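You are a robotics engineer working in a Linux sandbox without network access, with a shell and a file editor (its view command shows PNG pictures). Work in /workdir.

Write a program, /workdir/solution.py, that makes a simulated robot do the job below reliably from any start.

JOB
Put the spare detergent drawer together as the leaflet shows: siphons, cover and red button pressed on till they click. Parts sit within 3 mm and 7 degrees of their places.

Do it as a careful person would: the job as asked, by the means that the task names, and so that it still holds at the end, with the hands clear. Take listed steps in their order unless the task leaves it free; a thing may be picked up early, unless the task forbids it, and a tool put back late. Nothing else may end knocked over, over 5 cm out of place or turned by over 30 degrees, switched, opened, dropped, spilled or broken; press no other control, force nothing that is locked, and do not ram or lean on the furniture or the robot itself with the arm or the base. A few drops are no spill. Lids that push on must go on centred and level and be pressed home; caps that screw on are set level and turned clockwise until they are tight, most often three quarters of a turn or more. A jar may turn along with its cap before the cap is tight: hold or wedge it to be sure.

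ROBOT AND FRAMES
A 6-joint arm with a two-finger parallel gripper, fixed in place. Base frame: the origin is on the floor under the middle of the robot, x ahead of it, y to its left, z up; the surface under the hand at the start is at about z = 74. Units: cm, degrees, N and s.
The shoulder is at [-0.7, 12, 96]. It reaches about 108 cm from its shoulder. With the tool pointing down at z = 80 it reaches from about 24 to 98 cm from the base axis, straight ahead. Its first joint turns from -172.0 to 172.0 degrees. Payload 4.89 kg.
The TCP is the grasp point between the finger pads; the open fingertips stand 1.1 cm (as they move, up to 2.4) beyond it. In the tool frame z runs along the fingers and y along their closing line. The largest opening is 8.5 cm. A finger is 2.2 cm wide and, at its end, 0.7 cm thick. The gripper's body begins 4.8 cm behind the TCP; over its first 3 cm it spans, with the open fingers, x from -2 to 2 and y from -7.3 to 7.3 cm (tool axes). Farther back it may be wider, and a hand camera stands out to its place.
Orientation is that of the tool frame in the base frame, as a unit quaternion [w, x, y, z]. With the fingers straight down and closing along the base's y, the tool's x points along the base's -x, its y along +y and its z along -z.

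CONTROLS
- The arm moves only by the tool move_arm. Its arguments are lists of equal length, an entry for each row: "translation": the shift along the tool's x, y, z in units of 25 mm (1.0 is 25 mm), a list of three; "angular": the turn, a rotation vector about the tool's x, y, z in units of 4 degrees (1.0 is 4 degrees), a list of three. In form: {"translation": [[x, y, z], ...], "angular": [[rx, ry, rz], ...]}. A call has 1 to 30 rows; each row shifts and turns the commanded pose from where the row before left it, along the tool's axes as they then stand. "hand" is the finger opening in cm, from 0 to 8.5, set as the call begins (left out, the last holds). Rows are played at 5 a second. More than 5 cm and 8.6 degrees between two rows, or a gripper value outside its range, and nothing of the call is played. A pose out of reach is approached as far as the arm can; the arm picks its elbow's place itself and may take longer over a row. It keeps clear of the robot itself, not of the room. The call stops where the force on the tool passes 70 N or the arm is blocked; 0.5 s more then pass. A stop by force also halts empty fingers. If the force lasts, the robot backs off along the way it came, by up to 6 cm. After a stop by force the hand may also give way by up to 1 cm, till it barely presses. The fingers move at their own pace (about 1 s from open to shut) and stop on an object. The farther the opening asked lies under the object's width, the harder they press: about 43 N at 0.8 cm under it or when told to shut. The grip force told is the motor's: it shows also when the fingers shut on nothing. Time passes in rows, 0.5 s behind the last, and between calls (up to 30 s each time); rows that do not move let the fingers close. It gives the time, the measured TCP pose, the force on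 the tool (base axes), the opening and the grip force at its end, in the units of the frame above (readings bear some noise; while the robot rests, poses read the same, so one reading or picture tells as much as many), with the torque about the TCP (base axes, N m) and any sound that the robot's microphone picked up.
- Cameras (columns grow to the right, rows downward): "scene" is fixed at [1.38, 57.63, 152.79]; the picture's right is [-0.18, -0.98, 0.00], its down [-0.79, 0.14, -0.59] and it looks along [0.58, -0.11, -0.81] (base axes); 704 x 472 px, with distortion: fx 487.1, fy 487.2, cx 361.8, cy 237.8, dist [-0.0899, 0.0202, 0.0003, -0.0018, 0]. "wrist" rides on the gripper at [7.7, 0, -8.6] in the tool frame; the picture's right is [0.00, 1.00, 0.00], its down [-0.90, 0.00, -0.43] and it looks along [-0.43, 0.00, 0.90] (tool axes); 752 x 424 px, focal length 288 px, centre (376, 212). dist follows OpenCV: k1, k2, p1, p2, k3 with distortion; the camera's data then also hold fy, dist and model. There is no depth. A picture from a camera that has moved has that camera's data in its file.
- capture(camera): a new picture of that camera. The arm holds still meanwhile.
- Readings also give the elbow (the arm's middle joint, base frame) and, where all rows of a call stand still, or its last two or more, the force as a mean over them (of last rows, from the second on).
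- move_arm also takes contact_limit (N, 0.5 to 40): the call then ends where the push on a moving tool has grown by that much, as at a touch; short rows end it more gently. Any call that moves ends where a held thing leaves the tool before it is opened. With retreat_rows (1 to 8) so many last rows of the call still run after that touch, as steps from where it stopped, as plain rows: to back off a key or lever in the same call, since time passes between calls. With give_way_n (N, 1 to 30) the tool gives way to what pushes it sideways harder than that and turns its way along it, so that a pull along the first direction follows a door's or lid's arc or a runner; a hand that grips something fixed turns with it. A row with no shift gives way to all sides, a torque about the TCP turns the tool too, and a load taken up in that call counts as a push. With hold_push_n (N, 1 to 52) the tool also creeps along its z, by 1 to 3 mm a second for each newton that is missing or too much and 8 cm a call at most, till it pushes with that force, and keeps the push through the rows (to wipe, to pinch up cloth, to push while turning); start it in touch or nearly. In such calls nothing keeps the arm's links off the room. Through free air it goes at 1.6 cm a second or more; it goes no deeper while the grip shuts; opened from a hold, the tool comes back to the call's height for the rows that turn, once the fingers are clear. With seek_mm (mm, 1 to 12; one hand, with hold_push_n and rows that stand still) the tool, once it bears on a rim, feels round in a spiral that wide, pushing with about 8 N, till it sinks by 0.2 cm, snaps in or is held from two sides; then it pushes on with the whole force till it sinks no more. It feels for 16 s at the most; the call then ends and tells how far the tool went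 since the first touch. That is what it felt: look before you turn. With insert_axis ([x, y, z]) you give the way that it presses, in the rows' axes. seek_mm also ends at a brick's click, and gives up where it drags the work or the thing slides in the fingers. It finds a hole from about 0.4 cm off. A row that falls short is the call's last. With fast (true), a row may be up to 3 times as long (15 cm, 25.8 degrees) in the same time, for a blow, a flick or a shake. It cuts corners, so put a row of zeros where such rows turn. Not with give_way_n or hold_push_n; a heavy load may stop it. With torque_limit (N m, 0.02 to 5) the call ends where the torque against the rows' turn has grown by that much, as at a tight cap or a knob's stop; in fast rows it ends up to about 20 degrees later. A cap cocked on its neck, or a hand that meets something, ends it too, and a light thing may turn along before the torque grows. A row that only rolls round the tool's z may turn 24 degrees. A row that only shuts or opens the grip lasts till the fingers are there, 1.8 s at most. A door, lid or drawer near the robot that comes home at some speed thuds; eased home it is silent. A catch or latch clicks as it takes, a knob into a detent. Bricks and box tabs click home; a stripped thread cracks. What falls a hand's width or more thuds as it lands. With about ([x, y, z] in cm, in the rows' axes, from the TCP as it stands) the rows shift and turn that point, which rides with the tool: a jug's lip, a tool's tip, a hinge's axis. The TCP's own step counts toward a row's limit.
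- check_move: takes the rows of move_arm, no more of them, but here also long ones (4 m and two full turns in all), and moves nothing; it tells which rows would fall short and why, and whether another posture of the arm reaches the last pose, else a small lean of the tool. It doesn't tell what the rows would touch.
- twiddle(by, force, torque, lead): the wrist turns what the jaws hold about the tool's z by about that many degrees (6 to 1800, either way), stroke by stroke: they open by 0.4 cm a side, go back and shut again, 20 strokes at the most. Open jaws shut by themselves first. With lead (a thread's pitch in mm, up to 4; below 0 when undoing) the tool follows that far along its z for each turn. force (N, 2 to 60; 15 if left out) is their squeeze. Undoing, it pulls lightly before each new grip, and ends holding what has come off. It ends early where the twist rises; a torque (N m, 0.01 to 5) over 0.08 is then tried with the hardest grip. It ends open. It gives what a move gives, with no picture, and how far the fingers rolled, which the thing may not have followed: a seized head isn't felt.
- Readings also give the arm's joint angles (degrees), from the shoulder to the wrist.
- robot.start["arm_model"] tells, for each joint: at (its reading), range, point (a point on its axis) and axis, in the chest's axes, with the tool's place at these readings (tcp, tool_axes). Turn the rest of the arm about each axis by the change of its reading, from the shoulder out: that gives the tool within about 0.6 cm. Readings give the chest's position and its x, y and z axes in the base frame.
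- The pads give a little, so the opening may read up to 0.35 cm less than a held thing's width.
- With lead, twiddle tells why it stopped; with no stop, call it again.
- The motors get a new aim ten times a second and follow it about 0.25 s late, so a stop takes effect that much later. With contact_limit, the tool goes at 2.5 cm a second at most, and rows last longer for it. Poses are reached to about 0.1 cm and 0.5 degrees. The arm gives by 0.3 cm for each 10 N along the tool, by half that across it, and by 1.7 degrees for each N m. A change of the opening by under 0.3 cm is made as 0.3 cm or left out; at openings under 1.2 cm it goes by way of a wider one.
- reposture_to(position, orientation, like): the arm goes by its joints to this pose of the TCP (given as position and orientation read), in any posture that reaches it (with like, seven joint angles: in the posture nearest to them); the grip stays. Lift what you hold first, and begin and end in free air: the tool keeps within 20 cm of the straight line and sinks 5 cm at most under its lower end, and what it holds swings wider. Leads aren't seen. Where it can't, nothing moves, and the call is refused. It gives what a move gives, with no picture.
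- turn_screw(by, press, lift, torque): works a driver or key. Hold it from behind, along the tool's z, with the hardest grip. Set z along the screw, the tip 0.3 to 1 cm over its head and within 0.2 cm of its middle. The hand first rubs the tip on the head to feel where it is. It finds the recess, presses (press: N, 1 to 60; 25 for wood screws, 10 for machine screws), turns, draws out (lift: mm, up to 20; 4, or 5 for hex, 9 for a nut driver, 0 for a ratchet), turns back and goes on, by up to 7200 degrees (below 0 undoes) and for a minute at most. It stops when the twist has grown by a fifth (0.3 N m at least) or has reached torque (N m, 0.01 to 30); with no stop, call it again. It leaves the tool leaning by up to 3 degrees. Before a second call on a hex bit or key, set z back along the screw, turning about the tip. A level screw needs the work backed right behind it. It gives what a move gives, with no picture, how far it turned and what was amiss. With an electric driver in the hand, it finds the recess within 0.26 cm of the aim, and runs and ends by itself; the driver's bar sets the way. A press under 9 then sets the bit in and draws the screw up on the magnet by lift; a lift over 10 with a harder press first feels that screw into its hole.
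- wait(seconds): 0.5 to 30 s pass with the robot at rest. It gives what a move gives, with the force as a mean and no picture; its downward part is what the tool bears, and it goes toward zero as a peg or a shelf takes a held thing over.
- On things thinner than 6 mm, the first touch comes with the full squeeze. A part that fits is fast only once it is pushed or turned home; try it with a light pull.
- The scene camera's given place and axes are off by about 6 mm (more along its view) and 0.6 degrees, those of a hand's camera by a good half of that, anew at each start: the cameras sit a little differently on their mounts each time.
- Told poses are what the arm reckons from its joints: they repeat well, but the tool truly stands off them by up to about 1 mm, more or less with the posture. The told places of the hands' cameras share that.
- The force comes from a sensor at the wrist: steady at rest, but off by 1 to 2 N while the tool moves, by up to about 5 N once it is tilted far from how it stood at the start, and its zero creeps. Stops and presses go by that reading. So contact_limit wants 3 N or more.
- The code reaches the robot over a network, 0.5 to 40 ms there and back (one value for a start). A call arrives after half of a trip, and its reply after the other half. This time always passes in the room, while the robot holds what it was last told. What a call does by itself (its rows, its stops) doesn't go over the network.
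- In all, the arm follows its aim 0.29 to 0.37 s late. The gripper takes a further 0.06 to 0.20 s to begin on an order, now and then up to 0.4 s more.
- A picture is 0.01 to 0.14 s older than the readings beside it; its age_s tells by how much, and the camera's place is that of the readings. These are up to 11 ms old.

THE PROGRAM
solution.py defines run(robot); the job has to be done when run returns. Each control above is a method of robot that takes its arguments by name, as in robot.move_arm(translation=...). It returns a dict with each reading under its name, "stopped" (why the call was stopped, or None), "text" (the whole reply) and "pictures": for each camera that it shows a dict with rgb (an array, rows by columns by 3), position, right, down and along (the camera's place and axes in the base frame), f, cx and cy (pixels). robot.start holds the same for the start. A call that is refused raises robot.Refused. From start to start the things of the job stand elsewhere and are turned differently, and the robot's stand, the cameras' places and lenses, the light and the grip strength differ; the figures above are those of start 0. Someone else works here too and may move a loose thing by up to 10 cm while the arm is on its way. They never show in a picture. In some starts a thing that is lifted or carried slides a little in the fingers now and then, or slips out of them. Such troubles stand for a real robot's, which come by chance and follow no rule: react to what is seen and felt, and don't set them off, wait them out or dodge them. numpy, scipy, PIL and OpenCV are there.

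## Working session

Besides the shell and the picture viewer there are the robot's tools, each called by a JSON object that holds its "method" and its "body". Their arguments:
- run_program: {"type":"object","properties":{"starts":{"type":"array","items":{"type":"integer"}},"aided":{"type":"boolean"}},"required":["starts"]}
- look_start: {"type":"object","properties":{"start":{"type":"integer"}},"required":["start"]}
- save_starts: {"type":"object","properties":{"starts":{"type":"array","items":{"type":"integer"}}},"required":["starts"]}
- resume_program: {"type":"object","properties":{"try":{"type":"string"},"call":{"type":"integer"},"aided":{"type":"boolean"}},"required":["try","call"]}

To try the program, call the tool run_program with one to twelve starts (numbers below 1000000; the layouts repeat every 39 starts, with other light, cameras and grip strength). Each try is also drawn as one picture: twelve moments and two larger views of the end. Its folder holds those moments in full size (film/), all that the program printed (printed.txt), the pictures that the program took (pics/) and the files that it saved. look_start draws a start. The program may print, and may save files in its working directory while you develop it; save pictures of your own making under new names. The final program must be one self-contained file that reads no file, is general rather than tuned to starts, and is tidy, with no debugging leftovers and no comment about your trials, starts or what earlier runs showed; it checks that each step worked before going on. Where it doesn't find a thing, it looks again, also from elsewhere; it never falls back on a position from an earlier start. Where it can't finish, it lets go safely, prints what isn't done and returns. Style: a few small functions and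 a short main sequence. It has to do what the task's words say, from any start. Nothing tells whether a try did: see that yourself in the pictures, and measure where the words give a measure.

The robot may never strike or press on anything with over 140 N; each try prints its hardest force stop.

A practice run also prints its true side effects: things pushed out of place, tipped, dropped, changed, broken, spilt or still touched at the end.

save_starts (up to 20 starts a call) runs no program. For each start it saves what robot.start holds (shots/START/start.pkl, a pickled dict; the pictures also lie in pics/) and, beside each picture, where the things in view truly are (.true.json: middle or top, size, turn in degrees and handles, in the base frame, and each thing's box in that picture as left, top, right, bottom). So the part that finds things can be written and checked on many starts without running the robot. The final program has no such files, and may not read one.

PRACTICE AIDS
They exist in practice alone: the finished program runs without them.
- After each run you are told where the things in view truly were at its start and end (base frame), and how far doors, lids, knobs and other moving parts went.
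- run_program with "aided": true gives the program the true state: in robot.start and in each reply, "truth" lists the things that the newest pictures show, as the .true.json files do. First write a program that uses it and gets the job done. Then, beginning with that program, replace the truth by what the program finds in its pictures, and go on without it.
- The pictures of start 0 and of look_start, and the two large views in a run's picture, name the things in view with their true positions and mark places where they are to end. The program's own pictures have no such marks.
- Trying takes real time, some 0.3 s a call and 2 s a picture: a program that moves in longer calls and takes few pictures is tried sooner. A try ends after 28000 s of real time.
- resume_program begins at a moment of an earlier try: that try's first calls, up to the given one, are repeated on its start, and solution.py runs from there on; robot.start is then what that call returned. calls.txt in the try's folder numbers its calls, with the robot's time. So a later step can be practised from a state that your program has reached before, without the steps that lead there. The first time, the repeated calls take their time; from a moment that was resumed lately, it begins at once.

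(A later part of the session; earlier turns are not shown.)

```bash
cd /workdir && cat src/10_geom.py src/15_models.py src/20_view.py src/22_fit.py
```

```text
"""Puts the spare detergent drawer together in the leaflet's order.

The tub and the parts are found by fitting their shapes to the hand camera's pictures. Each part is stood up if it
lies, lined up over its seat by a picture that shows both, lowered by feel and, if it snaps on, pressed till it clicks.
"""
import functools
import itertools
import re
from collections import namedtuple

import cv2
import numpy as np
from scipy.optimize import least_squares
from scipy.spatial.transform import Rotation

X, Y, Z = np.eye(3)


# ---------------------------------------------------------------- geometry

def unit(v):
    v = np.asarray(v, float)
    return v / np.maximum(np.linalg.norm(v, axis=-1, keepdims=True), 1e-12)


def frame(rot=np.eye(3), pos=(0, 0, 0)):
    out = np.eye(4)
    out[:3, :3], out[:3, 3] = rot, pos
    return out


def shift(x=0.0, y=0.0, z=0.0):
    return frame(pos=(x, y, z))


def turn(axis, degrees):
    return frame(Rotation.from_rotvec(unit(axis) * np.radians(degrees)).as_matrix())


def inv(pose):
    return frame(pose[:3, :3].T, -pose[:3, :3].T @ pose[:3, 3])


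def apply(pose, points):
    return np.asarray(points, float) @ pose[:3, :3].T + pose[:3, 3]


def rotvec(pose):
    return Rotation.from_matrix(pose[:3, :3]).as_rotvec()


def from_twist(twist):
    return frame(Rotation.from_rotvec(twist[3:]).as_matrix(), twist[:3])


def to_twist(pose):
    return np.r_[pose[:3, 3], rotvec(pose)]


def adjoint(pose):
    """The matrix that takes a twist from a pose's own frame to the frame that the pose is given in."""
    rot = pose[:3, :3]
    return np.block([[rot, np.cross(np.eye(3), pose[:3, 3]) @ rot], [0 * rot, rot]])


def apart(a, b):
    """Distance in cm and angle in degrees between two poses."""
    twist = to_twist(inv(a) @ b)
    return np.linalg.norm(twist[:3]), np.degrees(np.linalg.norm(twist[3:]))


def tilt(pose):
    """The angle in degrees between a pose's z axis and straight up."""
    return np.degrees(np.arccos(np.clip(pose[2, 2], -1, 1)))


def spread(cm, degrees):
    """Standard deviations of a twist."""
    return np.r_[np.broadcast_to(cm, 3), np.radians(np.broadcast_to(degrees, 3))]


# Samples on a shape's edges: place, direction, outward normal, whether the edge is an outline, and the sample's number.
Edges = namedtuple("Edges", "points along outward outline numbers")


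class Shape:
    """A rigid body of boxes (x0, x1, y0, y1, z0, z1[, fillet]) and upright rods
    (x, y, radius, z0, z1), with bores (x, y, radius, z) and printed patches (flat boxes)."""

    def __init__(self, boxes=(), rods=(), bores=(), patches=(), step=0.25):
        self.boxes = np.array([b[:6] for b in boxes], float).reshape(-1, 3, 2)
        self.rods = np.array(rods, float).reshape(-1, 5)
        self.hulls = [np.array(list(itertools.product(*b))) for b in self.boxes]
        self.hulls += [np.vstack([ring(x, y, r, z, 16) for z in ends]) for x, y, r, *ends in self.rods]
        self.corners = np.vstack(self.hulls)
        self.low, self.high = self.corners.min(0), self.corners.max(0)
        self.middle = (self.low + self.high) / 2
        rows = [e for b in boxes for e in box_edges(b, step) if self.is_ridge(*e)]
        for x, y, r, z0, z1 in self.rods:
            rims = rim_edges(x, y, r, z0, 1, -1, step) + rim_edges(x, y, r, z1, 1, 1, step)
            rows += [e for e in rims if self.is_ridge(*e)]
            rows += [((x, y, z), side * Z, 0 * Z, 0 * Z, r)
                     for side in (-1, 1) for z in np.arange(z0 + step / 2, z1, step)]
        for x, y, r, z in bores:
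            rows += rim_edges(x, y, r, z, -1, 1, step)
        for patch in patches:
            rows += patch_edges(patch, step)
        self.at, self.along, self.face_a, self.face_b, self.fillet = map(np.array, zip(*rows))
        self.skin = self.at + self.fillet[:, None] * (self.face_a + self.face_b)

    def is_ridge(self, at, _, a, b, fillet):
        corner = at + fillet * (a + b)
        return (self.distance(corner + 0.02 * np.array([a + b, a - b, b - a])) > 0).all()

    def near(self, points, margin):
        """Which points lie within a margin of the body's bounding box."""
        return ((points > self.low - margin) & (points < self.high + margin)).all(-1)

    def distance(self, points):
        """Signed distance of points from the body."""
        out = np.full(len(points), np.inf)
        for box in self.boxes:
            d = np.maximum(box[:, 0] - points, points - box[:, 1])
            out = np.minimum(out, np.linalg.norm(np.maximum(d, 0), axis=1) + np.minimum(d.max(1), 0))
        for x, y, r, z0, z1 in self.rods:
            d = np.c_[np.hypot(points[:, 0] - x, points[:, 1] - y) - r,
                      np.maximum(z0 - points[:, 2], points[:, 2] - z1)]
            out = np.minimum(out, np.linalg.norm(np.maximum(d, 0), axis=1) + np.minimum(d.max(1), 0))
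        return out

    def hides(self, points, eye, grow=0.0):
        """Which points the body hides from the eye."""
        ray = points - eye
        ray = np.where(np.abs(ray) < 1e-9, 1e-9, ray)
        hidden = np.zeros(len(points), bool)
        for box in self.boxes:
            a, b = (box[:, 0] - grow - eye) / ray, (box[:, 1] + grow - eye) / ray
            near, far = np.minimum(a, b).max(1), np.maximum(a, b).min(1)
            hidden |= (near < far) & (near < 1) & (far > 0)
        for x, y, r, z0, z1 in self.rods:
            off, flat = eye[:2] - (x, y), ray[:, :2]
            square = (flat ** 2).sum(1)
            mid = -(flat @ off) / square
            half = mid ** 2 - (off @ off - (r + grow) ** 2) / square
            half = np.sqrt(np.maximum(half, 0))
            a, b = (z0 - grow - eye[2]) / ray[:, 2], (z1 + grow - eye[2]) / ray[:, 2]
            near, far = np.maximum(mid - half, np.minimum(a, b)), np.minimum(mid + half, np.maximum(a, b))
            hidden |= (near < far) & (near < 1) & (far > 0)
        return hidden

    def edges(self, eye):
        """The edge samples that the eye sees."""
        to_eye = unit(eye - self.at)
        see_a, see_b = (self.face_a * to_eye).sum(1) > 0, (self.face_b * to_eye).sum(1) > 0
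        mean = self.face_a + self.face_b
        round_side = ~mean.any(1)
        side = unit(np.cross(self.along, to_eye))
        side[(side * mean).sum(1) < 0] *= -1
        outline = (see_a != see_b) | round_side
        points = self.at + self.fillet[:, None] * np.where(outline[:, None], side, unit(mean))
        lifted = self.at + self.fillet[:, None] * np.where(round_side[:, None], side, mean)
        lifted += 0.02 * np.where(round_side[:, None], side, mean)
        keep = np.flatnonzero(see_a | see_b | round_side)
        keep = keep[~self.hides(lifted[keep], eye)]
        return Edges(points[keep], self.along[keep], side[keep], outline[keep], keep)


def ring(x, y, radius, z, count):
    angle = np.arange(count) * 2 * np.pi / count
    return np.c_[x + radius * np.cos(angle), y + radius * np.sin(angle), np.full(count, z)]


def marks(low, high, step):
    count = max(1, int((high - low) / step))
    return low + (np.arange(count) + 0.5) * (high - low) / count


def box_edges(box, step):
    span, fillet = np.reshape(box[:6], (3, 2)), box[6] if len(box) > 6 else 0.0
    axes = np.eye(3)
    for k, i, j in itertools.product(range(3), (0, 1), (0, 1)):
        m, n = (k + 1) % 3, (k + 2) % 3
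        a, b = axes[m] * (2 * i - 1), axes[n] * (2 * j - 1)
        corner = axes[m] * span[m, i] + axes[n] * span[n, j] - fillet * (a + b)
        for s in marks(span[k, 0] + fillet, span[k, 1] - fillet, step):
            yield corner + s * axes[k], axes[k], a, b, fillet


def rim_edges(x, y, radius, z, outward, up, step):
    spokes = ring(0, 0, 1, 0, max(12, int(2 * np.pi * radius / step)))
    return [((x, y, z) + radius * s, np.cross(Z, s), outward * s, up * Z, 0.0) for s in spokes]


def patch_edges(patch, step):
    span, normal = np.reshape(patch[:6], (3, 2)), np.asarray(patch[6], float)
    rows = []
    for k, m in itertools.permutations(np.flatnonzero(normal == 0)):
        for end, s in itertools.product(span[m], marks(*span[k], step)):
            at = span[:, 0].copy()
            at[k], at[m] = s, end
            rows.append((at, np.eye(3)[k], normal, normal, 0.0))
    return rows
# ---------------------------------------------------------------- models (cm)
# The tub's frame: x to its right, y to its back, z up from the board.

def mirrored(*boxes):
    """Each box together with its mirror image across x = 0."""
    return [b for box in boxes for b in (box, (-box[1], -box[0]) + box[2:])]


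def open_box(half_x, half_y, height, wall, fillet=0.0):
    return mirrored((half_x - wall, half_x, -half_y, half_y, 0, height, fillet)) + [
        (-half_x, half_x, -half_y, wall - half_y, 0, height, fillet),
        (-half_x, half_x, half_y - wall, half_y, 0, height, fillet),
        (-half_x, half_x, -half_y, half_y, 0, 0.25)]


TABLE_Z = 74.0
BOARD_THICKNESS = 1.1
RIM = 4.6
PIPES = {"green siphon": (3.035, 0.81), "blue siphon": (3.035, -5.31)}
TUB_WALLS = open_box(6.62, 8.53, RIM, 0.29) + [
    (-7.22, 7.22, -8.53, -8.24, 0, RIM), (-0.54, -0.245, -8.53, 8.53, 0, RIM),
    (-0.3, 6.4, 3.71, 4.01, 0, RIM), (-0.3, 6.4, -2.41, -2.11, 0, RIM),
    (-4.61, -2.21, 8.5, 11.02, 0, 2.99), (-3.89, -2.925, 9.35, 10.32, 2.99, 4.39)]
TUB_RIBS = [xs + ys + (0, RIM - 0.01) for xs in ((-6.4, -5.94), (-0.925, -0.5))
            for ys in ((4.215, 4.505), (3.52, 3.81), (-3.46, -3.17))]
TUB_RIBS += [xs + ys + (0, RIM - 0.01) for xs in ((-0.3, 0.15), (5.94, 6.4))
             for ys in ((6.32, 6.615), (5.63, 5.925))]
TUB = Shape(TUB_WALLS + TUB_RIBS, [xy + (0.5, 0.25, 3.1) for xy in PIPES.values()], step=0.35)
PIPE_MARKS = Shape(rods=[xy + (1.6, 0.2, 0.3) for xy in PIPES.values()], step=5)
BOARD = Shape([(-31, 31, -14.75, 12.25, -BOARD_THICKNESS, 0)], step=5)
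RACKS = Shape([(-25.2, -15.2, -8.5, -7.9, 0, 1.2), (-25.2, -15.2, -11.1, -10.5, 0, 1.2),
               (-26.1, -22.9, 5.05, 5.67, 0, 1.1), (-26.1, -22.9, 6.05, 6.65, 0, 1.1),
               (23.4, 26.6, -8.5, -7.9, 0, 1.1), (23.4, 26.6, -7.5, -6.9, 0, 1.1),
               (-4.5, 2.5, 11.1, 12, 0, 1.2)] + mirrored((6.6, 8.2, -7, 7, 0, 1.2)), step=5)
GRILLE_RACK = (25.0, -7.7, 3.0)
LEAFLET, LEAFLET_PLACE = Shape([(-30, 25, 0, 20, 0, 32)], step=50), shift(0, 14.5, -BOARD_THICKNESS) @ turn(X, -31)

SIPHON = Shape(rods=[(0, 0, 0.81, 0, 2.39), (0, 0, 1.01, 2.39, 3.88)], step=0.12)
TAB = (-1.6, 1.6, -0.61, 0.61, 4.6, 5.9, 0.15)
GRILLE = Shape([(-3.2, 3.2, -0.15, 0.15, 0, 4.6), TAB], step=0.2)
GATE = Shape([(-2.81, 2.81, -0.13, 0.13, 0, 4.6), TAB], step=0.2)
COVER = Shape([(-3.56, 3.56, -6.17, 6.17, 0.78, 1.0), (-2.19, 2.19, -0.6, 0.6, 1.0, 2.48, 0.12),
               (-3.2, 3.2, -5.9, 5.9, 0, 0.78)], bores=[(0, y, 1.55, 1.0) for y in (-3.3, 3.3)])
BUTTON = Shape([(-1, 1, -1, 1, 0, 2.4, 0.08)], step=0.1)
LEDGE = (-6.3, -1.0, 0, 0.37, 4.55, 4.87)
PANEL = Shape([(-7.8, 7.8, -1.6, 0, 0, 6.6, 0.2), LEDGE]
              + mirrored((7.3, 7.8, 0, 0.84, 1.4, 4.8), (6.7, 7.3, 0.47, 0.84, 1.4, 4.8)),
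              patches=[(-4.07, 4.07, -1.6, -1.6, 1.0, 3.1, -Y), (-7.45, 7.45, -1.6, -1.6, 3.8, 6.06, -Y)])
INSERT = Shape(open_box(2.8, 2.3, 5.78, 0.28), step=0.2)

# The hand, in the tool's frame.
WIDE_OPEN = 8.5
PALM = (-2.2, 2.2, -4, 4, -9, -4.6)
DOWN = frame(np.diag([-1.0, 1, -1]))


def fingertip(gap):
    """How far the fingertips stand beyond the TCP at an opening."""
    return np.sqrt(5.75 ** 2 - (gap / 2 - 0.57) ** 2) - 3.33


def finger_boxes(gap):
    inner, tip = gap / 2, fingertip(gap)
    boxes = [(-1.1, 1.1, inner, inner + 0.75, tip - 1.0, tip),
             (-1.1, 1.1, inner, inner + 1.1, tip - 2.2, tip - 1.0),
             (-1.1, 1.1, inner, inner + 1.5, tip - 3.8, tip - 2.2),
             (-1.5, 1.5, inner + 0.1, inner + 3.1, tip - 5.8, tip - 3.8),
             (-2.0, 2.0, 0.6 * inner, max(inner + 3.1, 6.4), -9.0, tip - 5.8)]
    return boxes + [b[:2] + (-b[3], -b[2]) + b[4:] for b in boxes]


def corners(box, grow=0.0):
    return np.array(list(itertools.product(*(np.reshape(box[:6], (3, 2)) + (-grow, grow)))))


@functools.cache
def hand_cloud(gap):
    """The hand as points with radii: the fingers' surfaces, the body, the camera and the wrist."""
    points = []
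    for box, step in zip(finger_boxes(gap), itertools.cycle((0.38, 0.56, 0.76, 1.0, 1.4))):
        spans = np.reshape(box, (3, 2))
        full = np.array(list(itertools.product(*(np.linspace(a, b, int((b - a) / step) + 2) for a, b in spans))))
        skin = full[np.isclose(full[:, :, None], spans).any((1, 2))]
        points.append(np.c_[skin, np.full(len(skin), 0.3 * (step - 0.38))])
    body = [(0, 0, -7, 2.5), (0, 0, -19, 5), (0, 0, -24, 6)] + [(0, 0, z, 4.6) for z in (-11, -13, -15)]
    collar = [(*point, 1.2) for point in ring(0, 0, 3.4, -8.5, 16)]
    camera = [(4, 0, -10, 2.8), (7.7, -1, -9.9, 3.3), (7.7, 1, -9.9, 3.3)]
    return np.vstack(points + [body, collar, camera])
# ---------------------------------------------------------------- pictures

# Ranges of hue (degrees), saturation and value, once the table top is made neutral.
TONES = {
    "red": ((-20, 14), (0.4, 2), (0.1, 2)),
    "yellow": ((39, 66), (0.5, 2), (0.08, 2)),
    "green": ((95, 150), (0.36, 2), (0.14, 2)),
    "teal": ((168, 198), (0.42, 2), (0.16, 2)),
    "pale blue": ((203, 222), (0.27, 0.6), (0.28, 2)),
    "blue": ((219, 248), (0.5, 2), (0.12, 2)),
    "mat": ((125, 205), (0.08, 0.4), (0.1, 0.45)),
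    "pale": (None, (-1, 0.2), (0.42, 2)),
    "plastic": ((200, 285), (0.055, 0.38), (0.12, 2)),
}


class View:
    """An undistorted, white-balanced picture with the pose of its camera."""

    def __init__(self, picture, gain=None):
        rgb = np.asarray(picture["rgb"])
        self.f, self.centre = picture["f"], np.array([picture["cx"], picture["cy"]]) - 0.5
        if picture.get("dist") is not None:
            lens = np.array([[self.f, 0, self.centre[0]], [0, self.f, self.centre[1]], [0, 0, 1]])
            rgb = cv2.undistort(rgb, lens, np.asarray(picture["dist"], float))
        self.gain = white_gain(rgb) if gain is None else gain
        self.rgb = cv2.GaussianBlur((rgb * self.gain).astype(np.float32), (0, 0), 0.6)
        axes = np.stack([picture[k] for k in ("right", "down", "along")], 1)
        self.pose = self.told = frame(Rotation.from_matrix(axes).as_matrix(), picture["position"])
        self.clear = np.ones(rgb.shape[:2], np.uint8)
        self.tool, self.fingers, self.tones = None, None, {}

    def ride(self, mount, fault, gap):
        """Note that the camera rides on the hand, by a fault off its told mount."""
        self.tool, self.pose = self.told @ inv(mount), self.told @ fault
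        self.fingers = Shape(finger_boxes(gap), step=50)
        for box in finger_boxes(gap) + [PALM]:
            self.fill(self.clear, apply(self.tool, corners(box, 0.08)), 0)
        return self

    def fill(self, mask, points, value):
        outline = cv2.convexHull(np.round(8 * np.clip(self.project(points), -3e3, 3e3)).astype(np.int32))
        cv2.fillConvexPoly(mask, outline, value, shift=3)

    def silhouette(self, shape, pose):
        """The pixels that a posed shape covers, with a small margin."""
        mask = np.zeros_like(self.clear)
        for hull in shape.hulls:
            self.fill(mask, apply(pose, hull), 1)
        return cv2.dilate(mask, np.ones((7, 7), np.uint8))

    def pixels(self, local):
        return self.centre + self.f * local[..., :2] / np.maximum(local[..., 2:], 0.5)

    def project(self, points):
        return self.pixels(apply(inv(self.pose), points))

    def on_plane(self, pixel, z):
        ray = self.pose[:3, :3] @ np.r_[(np.asarray(pixel) - self.centre) / self.f, 1]
        return self.pose[:3, 3] + ray * (z - self.pose[2, 3]) / min(ray[2], -1e-3)

    def inside(self, pixels, margin=4):
        return ((pixels >= margin) & (pixels < np.array(self.clear.shape[::-1]) - margin)).all(-1)

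    def tone(self, name, strictness=1.0):
        """How much each pixel looks like a colour, from 0 to 1. Less strictness admits glare, blur and shade."""
        if (name, strictness) not in self.tones:
            smooth = cv2.GaussianBlur(self.rgb, (0, 0), 1.0 if name == "plastic" else 0.3)
            hue, saturation, value = cv2.split(cv2.cvtColor(smooth, cv2.COLOR_RGB2HSV))
            hues, saturations, values = TONES[name]
            like = within(saturation, np.multiply(saturations, (strictness, 1)), 0.03)
            like *= within(value, np.multiply(values, (strictness ** 2, 1)), 0.06)
            if hues:
                like *= within((hue - hues[0] + 30) % 360 + hues[0] - 30, hues, 4)
            self.tones[name, strictness] = like.astype(np.float32)
        return self.tones[name, strictness]

    def bluer(self, region):
        """How plainly each pixel of a region is bluer than most of that region, from 0 to 1; elsewhere 1."""
        red, _, blue = cv2.split(cv2.GaussianBlur(self.rgb, (0, 0), 1.5) + 0.01)
        tint, like = np.log(blue / red)[region], np.ones_like(red)
        if region.any():
            like[region] = np.clip((tint - np.median(tint) - 0.02) / 0.03, 0, 1)
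        return like

    def plan(self, image, points):
        """An image of this view looked up at points in space; zero where they are out of sight."""
        pixels = self.project(points)
        seen = self.inside(pixels, 1) & (sample(self.clear, pixels) > 0)
        values = sample(image, pixels)
        return values * (seen if values.ndim == seen.ndim else seen[..., None])


def within(values, limits, softness):
    return np.clip(0.5 + np.minimum(values - limits[0], limits[1] - values) / softness, 0, 1)


def white_gain(rgb):
    """Gains that turn the pale table top, the commonest bright colour, into a light neutral grey."""
    flat = cv2.blur(rgb.astype(np.float32), (7, 7))[::4, ::4].reshape(-1, 3) + 1
    flat = flat[flat.min(1) >= 0.7 * np.percentile(flat.min(1), 90)]
    tint = np.log(flat[:, ::2] / flat[:, 1:2])
    trials = tint[::max(1, len(tint) // 100)]
    alike = np.linalg.norm(tint - trials[:, None], axis=2) < 0.02
    return 0.68 / np.median(flat[alike[alike.sum(1).argmax()]], axis=0)


def sample(image, pixels):
    pixels = pixels.astype(np.float32)
    return cv2.remap(image, pixels[..., 0], pixels[..., 1], cv2.INTER_LINEAR, borderMode=cv2.BORDER_REPLICATE)


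def grid(centre, half_x, half_y, step):
    """Points of a level grid about a pose's origin, in that pose's x and y."""
    xs, ys = np.meshgrid(np.arange(-half_x, half_x + 1e-6, step), np.arange(-half_y, half_y + 1e-6, step))
    return apply(centre, np.stack([xs, ys, 0 * xs], -1))
# ---------------------------------------------------------------- fitting models to edges

class Body:
    """A shape with its looks: the tone within its outline, and its typical edge contrast."""

    def __init__(self, shape, filling=None, contrast=0.05, bright_top=False):
        self.shape, self.filling, self.contrast, self.bright_top = shape, filling, contrast, bright_top


def in_sight(view, shape, pose, screens):
    """Those of a posed shape's edge samples that a view shows, past the screens and the fingers, and not end on."""
    local = inv(view.pose) @ pose
    edges = shape.edges(inv(local)[:3, 3])
    seen = apply(local, edges.points)
    pixels = view.pixels(seen)
    length = np.linalg.norm(view.pixels(apply(local, edges.points + 0.01 * edges.along)) - pixels, axis=1)
    keep = view.inside(pixels) & (seen[:, 2] > 3) & (length * seen[:, 2] > 0.0025 * view.f)
    for screen, where in list(screens) + ([(view.fingers, view.tool)] if view.fingers else []):
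        eye = apply(inv(where), view.pose[:3, 3])
        keep &= ~screen.hides(apply(inv(where) @ pose, edges.points), eye, 0.05 * (screen is view.fingers))
    return Edges(*(column[keep] for column in edges))


class Trace:
    """The strength of a picture's edges across each visible edge of a posed body."""

    def __init__(self, view, body, pose, reach, screens=()):
        edges = in_sight(view, body.shape, pose, screens)
        self.view, self.points, self.local = view, edges.points, inv(view.pose) @ pose
        self.reach, self.outline, self.contrast = reach, edges.outline, body.contrast
        self.offsets = np.arange(-np.ceil(reach) - 1, np.ceil(reach) + 1.1, 0.5)
        seen = apply(self.local, self.points)
        self.pixels = view.pixels(seen)
        tangent = self.pictured(edges.along)
        normal = tangent[:, ::-1] * (-1, 1)
        normal = normal * self.side_of(edges.outward, normal)
        pull = view.f / seen[:, 2:] * np.c_[normal, -(normal * seen[:, :2]).sum(1) / seen[:, 2]]
        own = pull @ self.local[:3, :3]
        self.by_body = np.c_[own, np.cross(self.points, own)]
        self.strength = np.zeros((0, len(self.offsets)))
        if len(self.points):
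            self.strength = self.measure(body, edges.numbers, tangent, normal)

    def pictured(self, directions):
        """How directions at the samples run in the picture."""
        return unit(self.view.pixels(apply(self.local, self.points + 0.01 * directions)) - self.pixels)

    def side_of(self, directions, normal):
        return np.where((self.pictured(directions) * normal).sum(1) < 0, -1, 1)[:, None]

    def measure(self, body, numbers, tangent, normal):
        """The change of colour at each offset across each sample, where it suits the body's looks."""
        offsets = np.r_[self.offsets[0] - 0.5, self.offsets, self.offsets[-1] + 0.5]
        across = self.pixels[:, None] + offsets[:, None] * normal[:, None]
        profile = sum(sample(self.view.rgb, across + k * tangent[:, None]) for k in (-1.3, 0, 1.3)) / 3
        slope = profile[:, 2:] - profile[:, :-2]
        strength = np.linalg.norm(slope, axis=2)
        if body.filling:
            tone = self.view.tone(body.filling, 1.0 if body.filling == "plastic" else 0.65)
            inner = [sample(tone, across[:, 1:-1] - k * normal[:, None]) for k in (1.5, 2.5)]
            strength *= 0.15 + 0.85 * np.maximum(*inner)
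        if body.bright_top:
            a, b = body.shape.face_a[numbers], body.shape.face_b[numbers]
            top = np.maximum(a[:, 2], b[:, 2]) > 0.7
            falling = -self.side_of(a + b - Z, normal) * slope.sum(2) / np.sqrt(3)
            strength[top] = np.maximum(falling[top], 0)
        return strength

    def saturated(self, strength):
        return strength ** 2 / (strength ** 2 + self.contrast ** 2)

    def nearest(self):
        """The offset of the likeliest edge at each sample, in pixels, and its weight."""
        s, rows = self.strength, np.arange(len(self.strength))
        peaks = (s[:, 1:-1] >= s[:, :-2]) & (s[:, 1:-1] > s[:, 2:])
        merit = peaks * np.sqrt(s[:, 1:-1]) * np.exp(-0.5 * (self.offsets[1:-1] / (0.6 * self.reach)) ** 2)
        best = merit.argmax(1) + 1
        before, peak, after = s[rows, best - 1], s[rows, best], s[rows, best + 1]
        offset = self.offsets[best] + np.clip(0.25 * (before - after) / np.minimum(before - 2 * peak + after, -1e-9),
                                              -0.25, 0.25)
        weight = (merit.max(1) > 0) * self.saturated(peak) * np.where(self.outline, 1, 0.6)
        return offset, weight / (1 + (offset / (0.3 * self.reach)) ** 2)


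def sweep(traces, jacobian):
    """The twist, in standard deviations, that lays the model's edges on the most picture edges."""
    merit = np.vstack([t.saturated(t.strength) for t in traces]).astype(np.float32)
    if len(merit) < 8:
        return np.zeros(6)
    rng = np.random.default_rng(0)
    some = rng.permutation(len(merit))[:350]
    jacobian, merit, offsets = jacobian[some], merit[some], traces[0].offsets
    rows, centres = np.arange(len(merit)), np.zeros((1, 6))
    for width, blur in ((1, 3.5), (0.4, 2.5), (0.15, 1.5)):
        smooth = cv2.GaussianBlur(merit, (0, 1), blur)
        twists = centres[rng.integers(len(centres), size=900)] + width * rng.standard_normal((900, 6))
        twists[:len(centres)] = centres
        columns = np.clip(np.round(2 * (twists @ jacobian.T - offsets[0])).astype(int), 0, len(offsets) - 1)
        score = smooth[rows, columns].mean(1) - 0.002 * (twists ** 2).sum(1)
        centres = twists[np.argsort(-score)[:12]]
    return centres[0]


def fit(body, guess, views, sigma, screens=(), search=0, reaches=(4, 3, 2, 1.5, 1.5), pivot=None):
    """Refine a pose on the pictures. sigma is how far the guess may be off, as a twist about a pivot
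    (level axes at the body's middle if none is given); search is how many pixels to look round first.
    Returns the pose and the share of the visible edges that the pictures confirm."""
    pivot = shift(*apply(guess, body.shape.middle)) if pivot is None else pivot
    hinge, pose, traces = inv(guess) @ pivot, guess, []

    def trace_all(reach):
        found = [Trace(view, body, pose, reach, screens) for view in views]
        return found, np.vstack([t.by_body for t in found]) @ adjoint(hinge) * sigma

    if search:
        pose = pose @ hinge @ from_twist(sigma * sweep(*trace_all(search))) @ inv(hinge)
    for reach in reaches:
        traces, jacobian = trace_all(reach)
        if len(jacobian) < 8:
            return pose, 0.0
        offset, weight = map(np.concatenate, zip(*(t.nearest() for t in traces)))
        weight = weight / max(1, weight.sum() / 400) / 0.8 ** 2
        strayed = to_twist(inv(pivot) @ pose @ hinge) / sigma
        step = np.linalg.solve(jacobian.T @ (jacobian * weight[:, None]) + np.eye(6),
                               jacobian.T @ (weight * offset) - strayed)
        pose = pose @ hinge @ from_twist(sigma * step) @ inv(hinge)
    return pose, support(traces)


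def support(traces):
    hits = [np.where(t.outline, 1, 0.5) * np.array([t.saturated(t.strength[:, np.abs(t.offsets) < 0.6].max(1))
                                                    * (np.abs(t.nearest()[0]) < 1), np.ones(len(t.outline))])
            for t in traces if len(t.outline)]
    found, total = np.hstack(hits).sum(1) if hits else (0, 0)
    return found / (total + 4)


def level(shift_cm, lift_cm, yaw, lean):
    """Standard deviations of a twist for a thing that stands on level ground."""
    return spread((shift_cm, shift_cm, lift_cm), (lean, lean, yaw))


TUB_BODY = Body(TUB, bright_top=True)


def rough_tub(views):
    """Where the dark work board lies among the pale table, as a pose of the tub, or None."""
    centre = views[0].on_plane(views[0].centre, TABLE_Z + BOARD_THICKNESS)
    points = grid(frame(pos=centre), 100, 100, 1.0)
    plan = sum(v.plan(v.tone("mat") - v.tone("pale"), points) for v in views).astype(np.float32)
    mats = sum(v.plan(v.tone("mat"), points) for v in views).astype(np.float32)
    best = (0, None)
    for yaw in range(0, 180, 2):
        x, y, _ = np.abs(np.moveaxis(grid(turn(Z, -yaw), 40, 40, 1.0), -1, 0))
        board = ((x < 31) & (y < 13.5) & (x > 7)).astype(np.float32)
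        border = ((x < 35) & (y < 17.5) & ((x > 31) | (y > 13.5))).astype(np.float32)
        score = cv2.matchTemplate(plan, board - 1.5 * border, cv2.TM_CCORR)
        score *= cv2.matchTemplate(mats, board, cv2.TM_CCORR) > 0.25 * board.sum()
        _, value, _, (col, row) = cv2.minMaxLoc(score)
        if value > best[0]:
            best = (value, frame(pos=points[row + 40, col + 40]) @ turn(Z, yaw))
    return best[1]


def find_tub(views):
    """The tub's pose from an overview, or None. The board's two ways round are both tried."""
    board = rough_tub(views)
    if board is None:
        return None
    tries = []
    for yaw in (0, 180):
        guess = board @ turn(Z, yaw) @ shift(y=1.25)
        tries.append(fit(TUB_BODY, guess, views, level(0.8, 0.5, 1.5, 0.3), search=14))
    pose, share = max(tries, key=lambda t: t[1])
    return pose if share > 0.25 else None


def calibrate(views, tub, fault, height_error):
    """The tub's pose, the hand camera's true place on its mount, and how many of the views agreed.
    height_error is how far the tub's given height may be off."""
    placed = []
    for view in views:
        view.pose = view.told @ fault
        pose, share = fit(TUB_BODY, tub, [view], spread(0.5, 0.7), search=14)
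        placed.append(inv(view.pose) @ pose if share > 0.3 else None)
    pairs = [(view.told, seen) for view, seen in zip(views, placed) if seen is not None]
    to_rim = shift(z=RIM)

    def misfit(x):
        where, camera = tub @ from_twist(x[:6]), from_twist(x[6:])
        errors = [to_twist(inv(where @ to_rim) @ told @ camera @ seen @ to_rim) / spread(0.03, (0.2, 0.2, 0.06))
                  for told, seen in pairs]
        return np.r_[np.ravel(errors), x[6:] / spread(0.35, 0.4), where[:2, 2] / np.radians(0.05), x[2] / height_error]

    answer = least_squares(misfit, np.r_[np.zeros(6), to_twist(fault)], loss="soft_l1", f_scale=2)
    return tub @ from_twist(answer.x[:6]), from_twist(answer.x[6:]), len(pairs)
```

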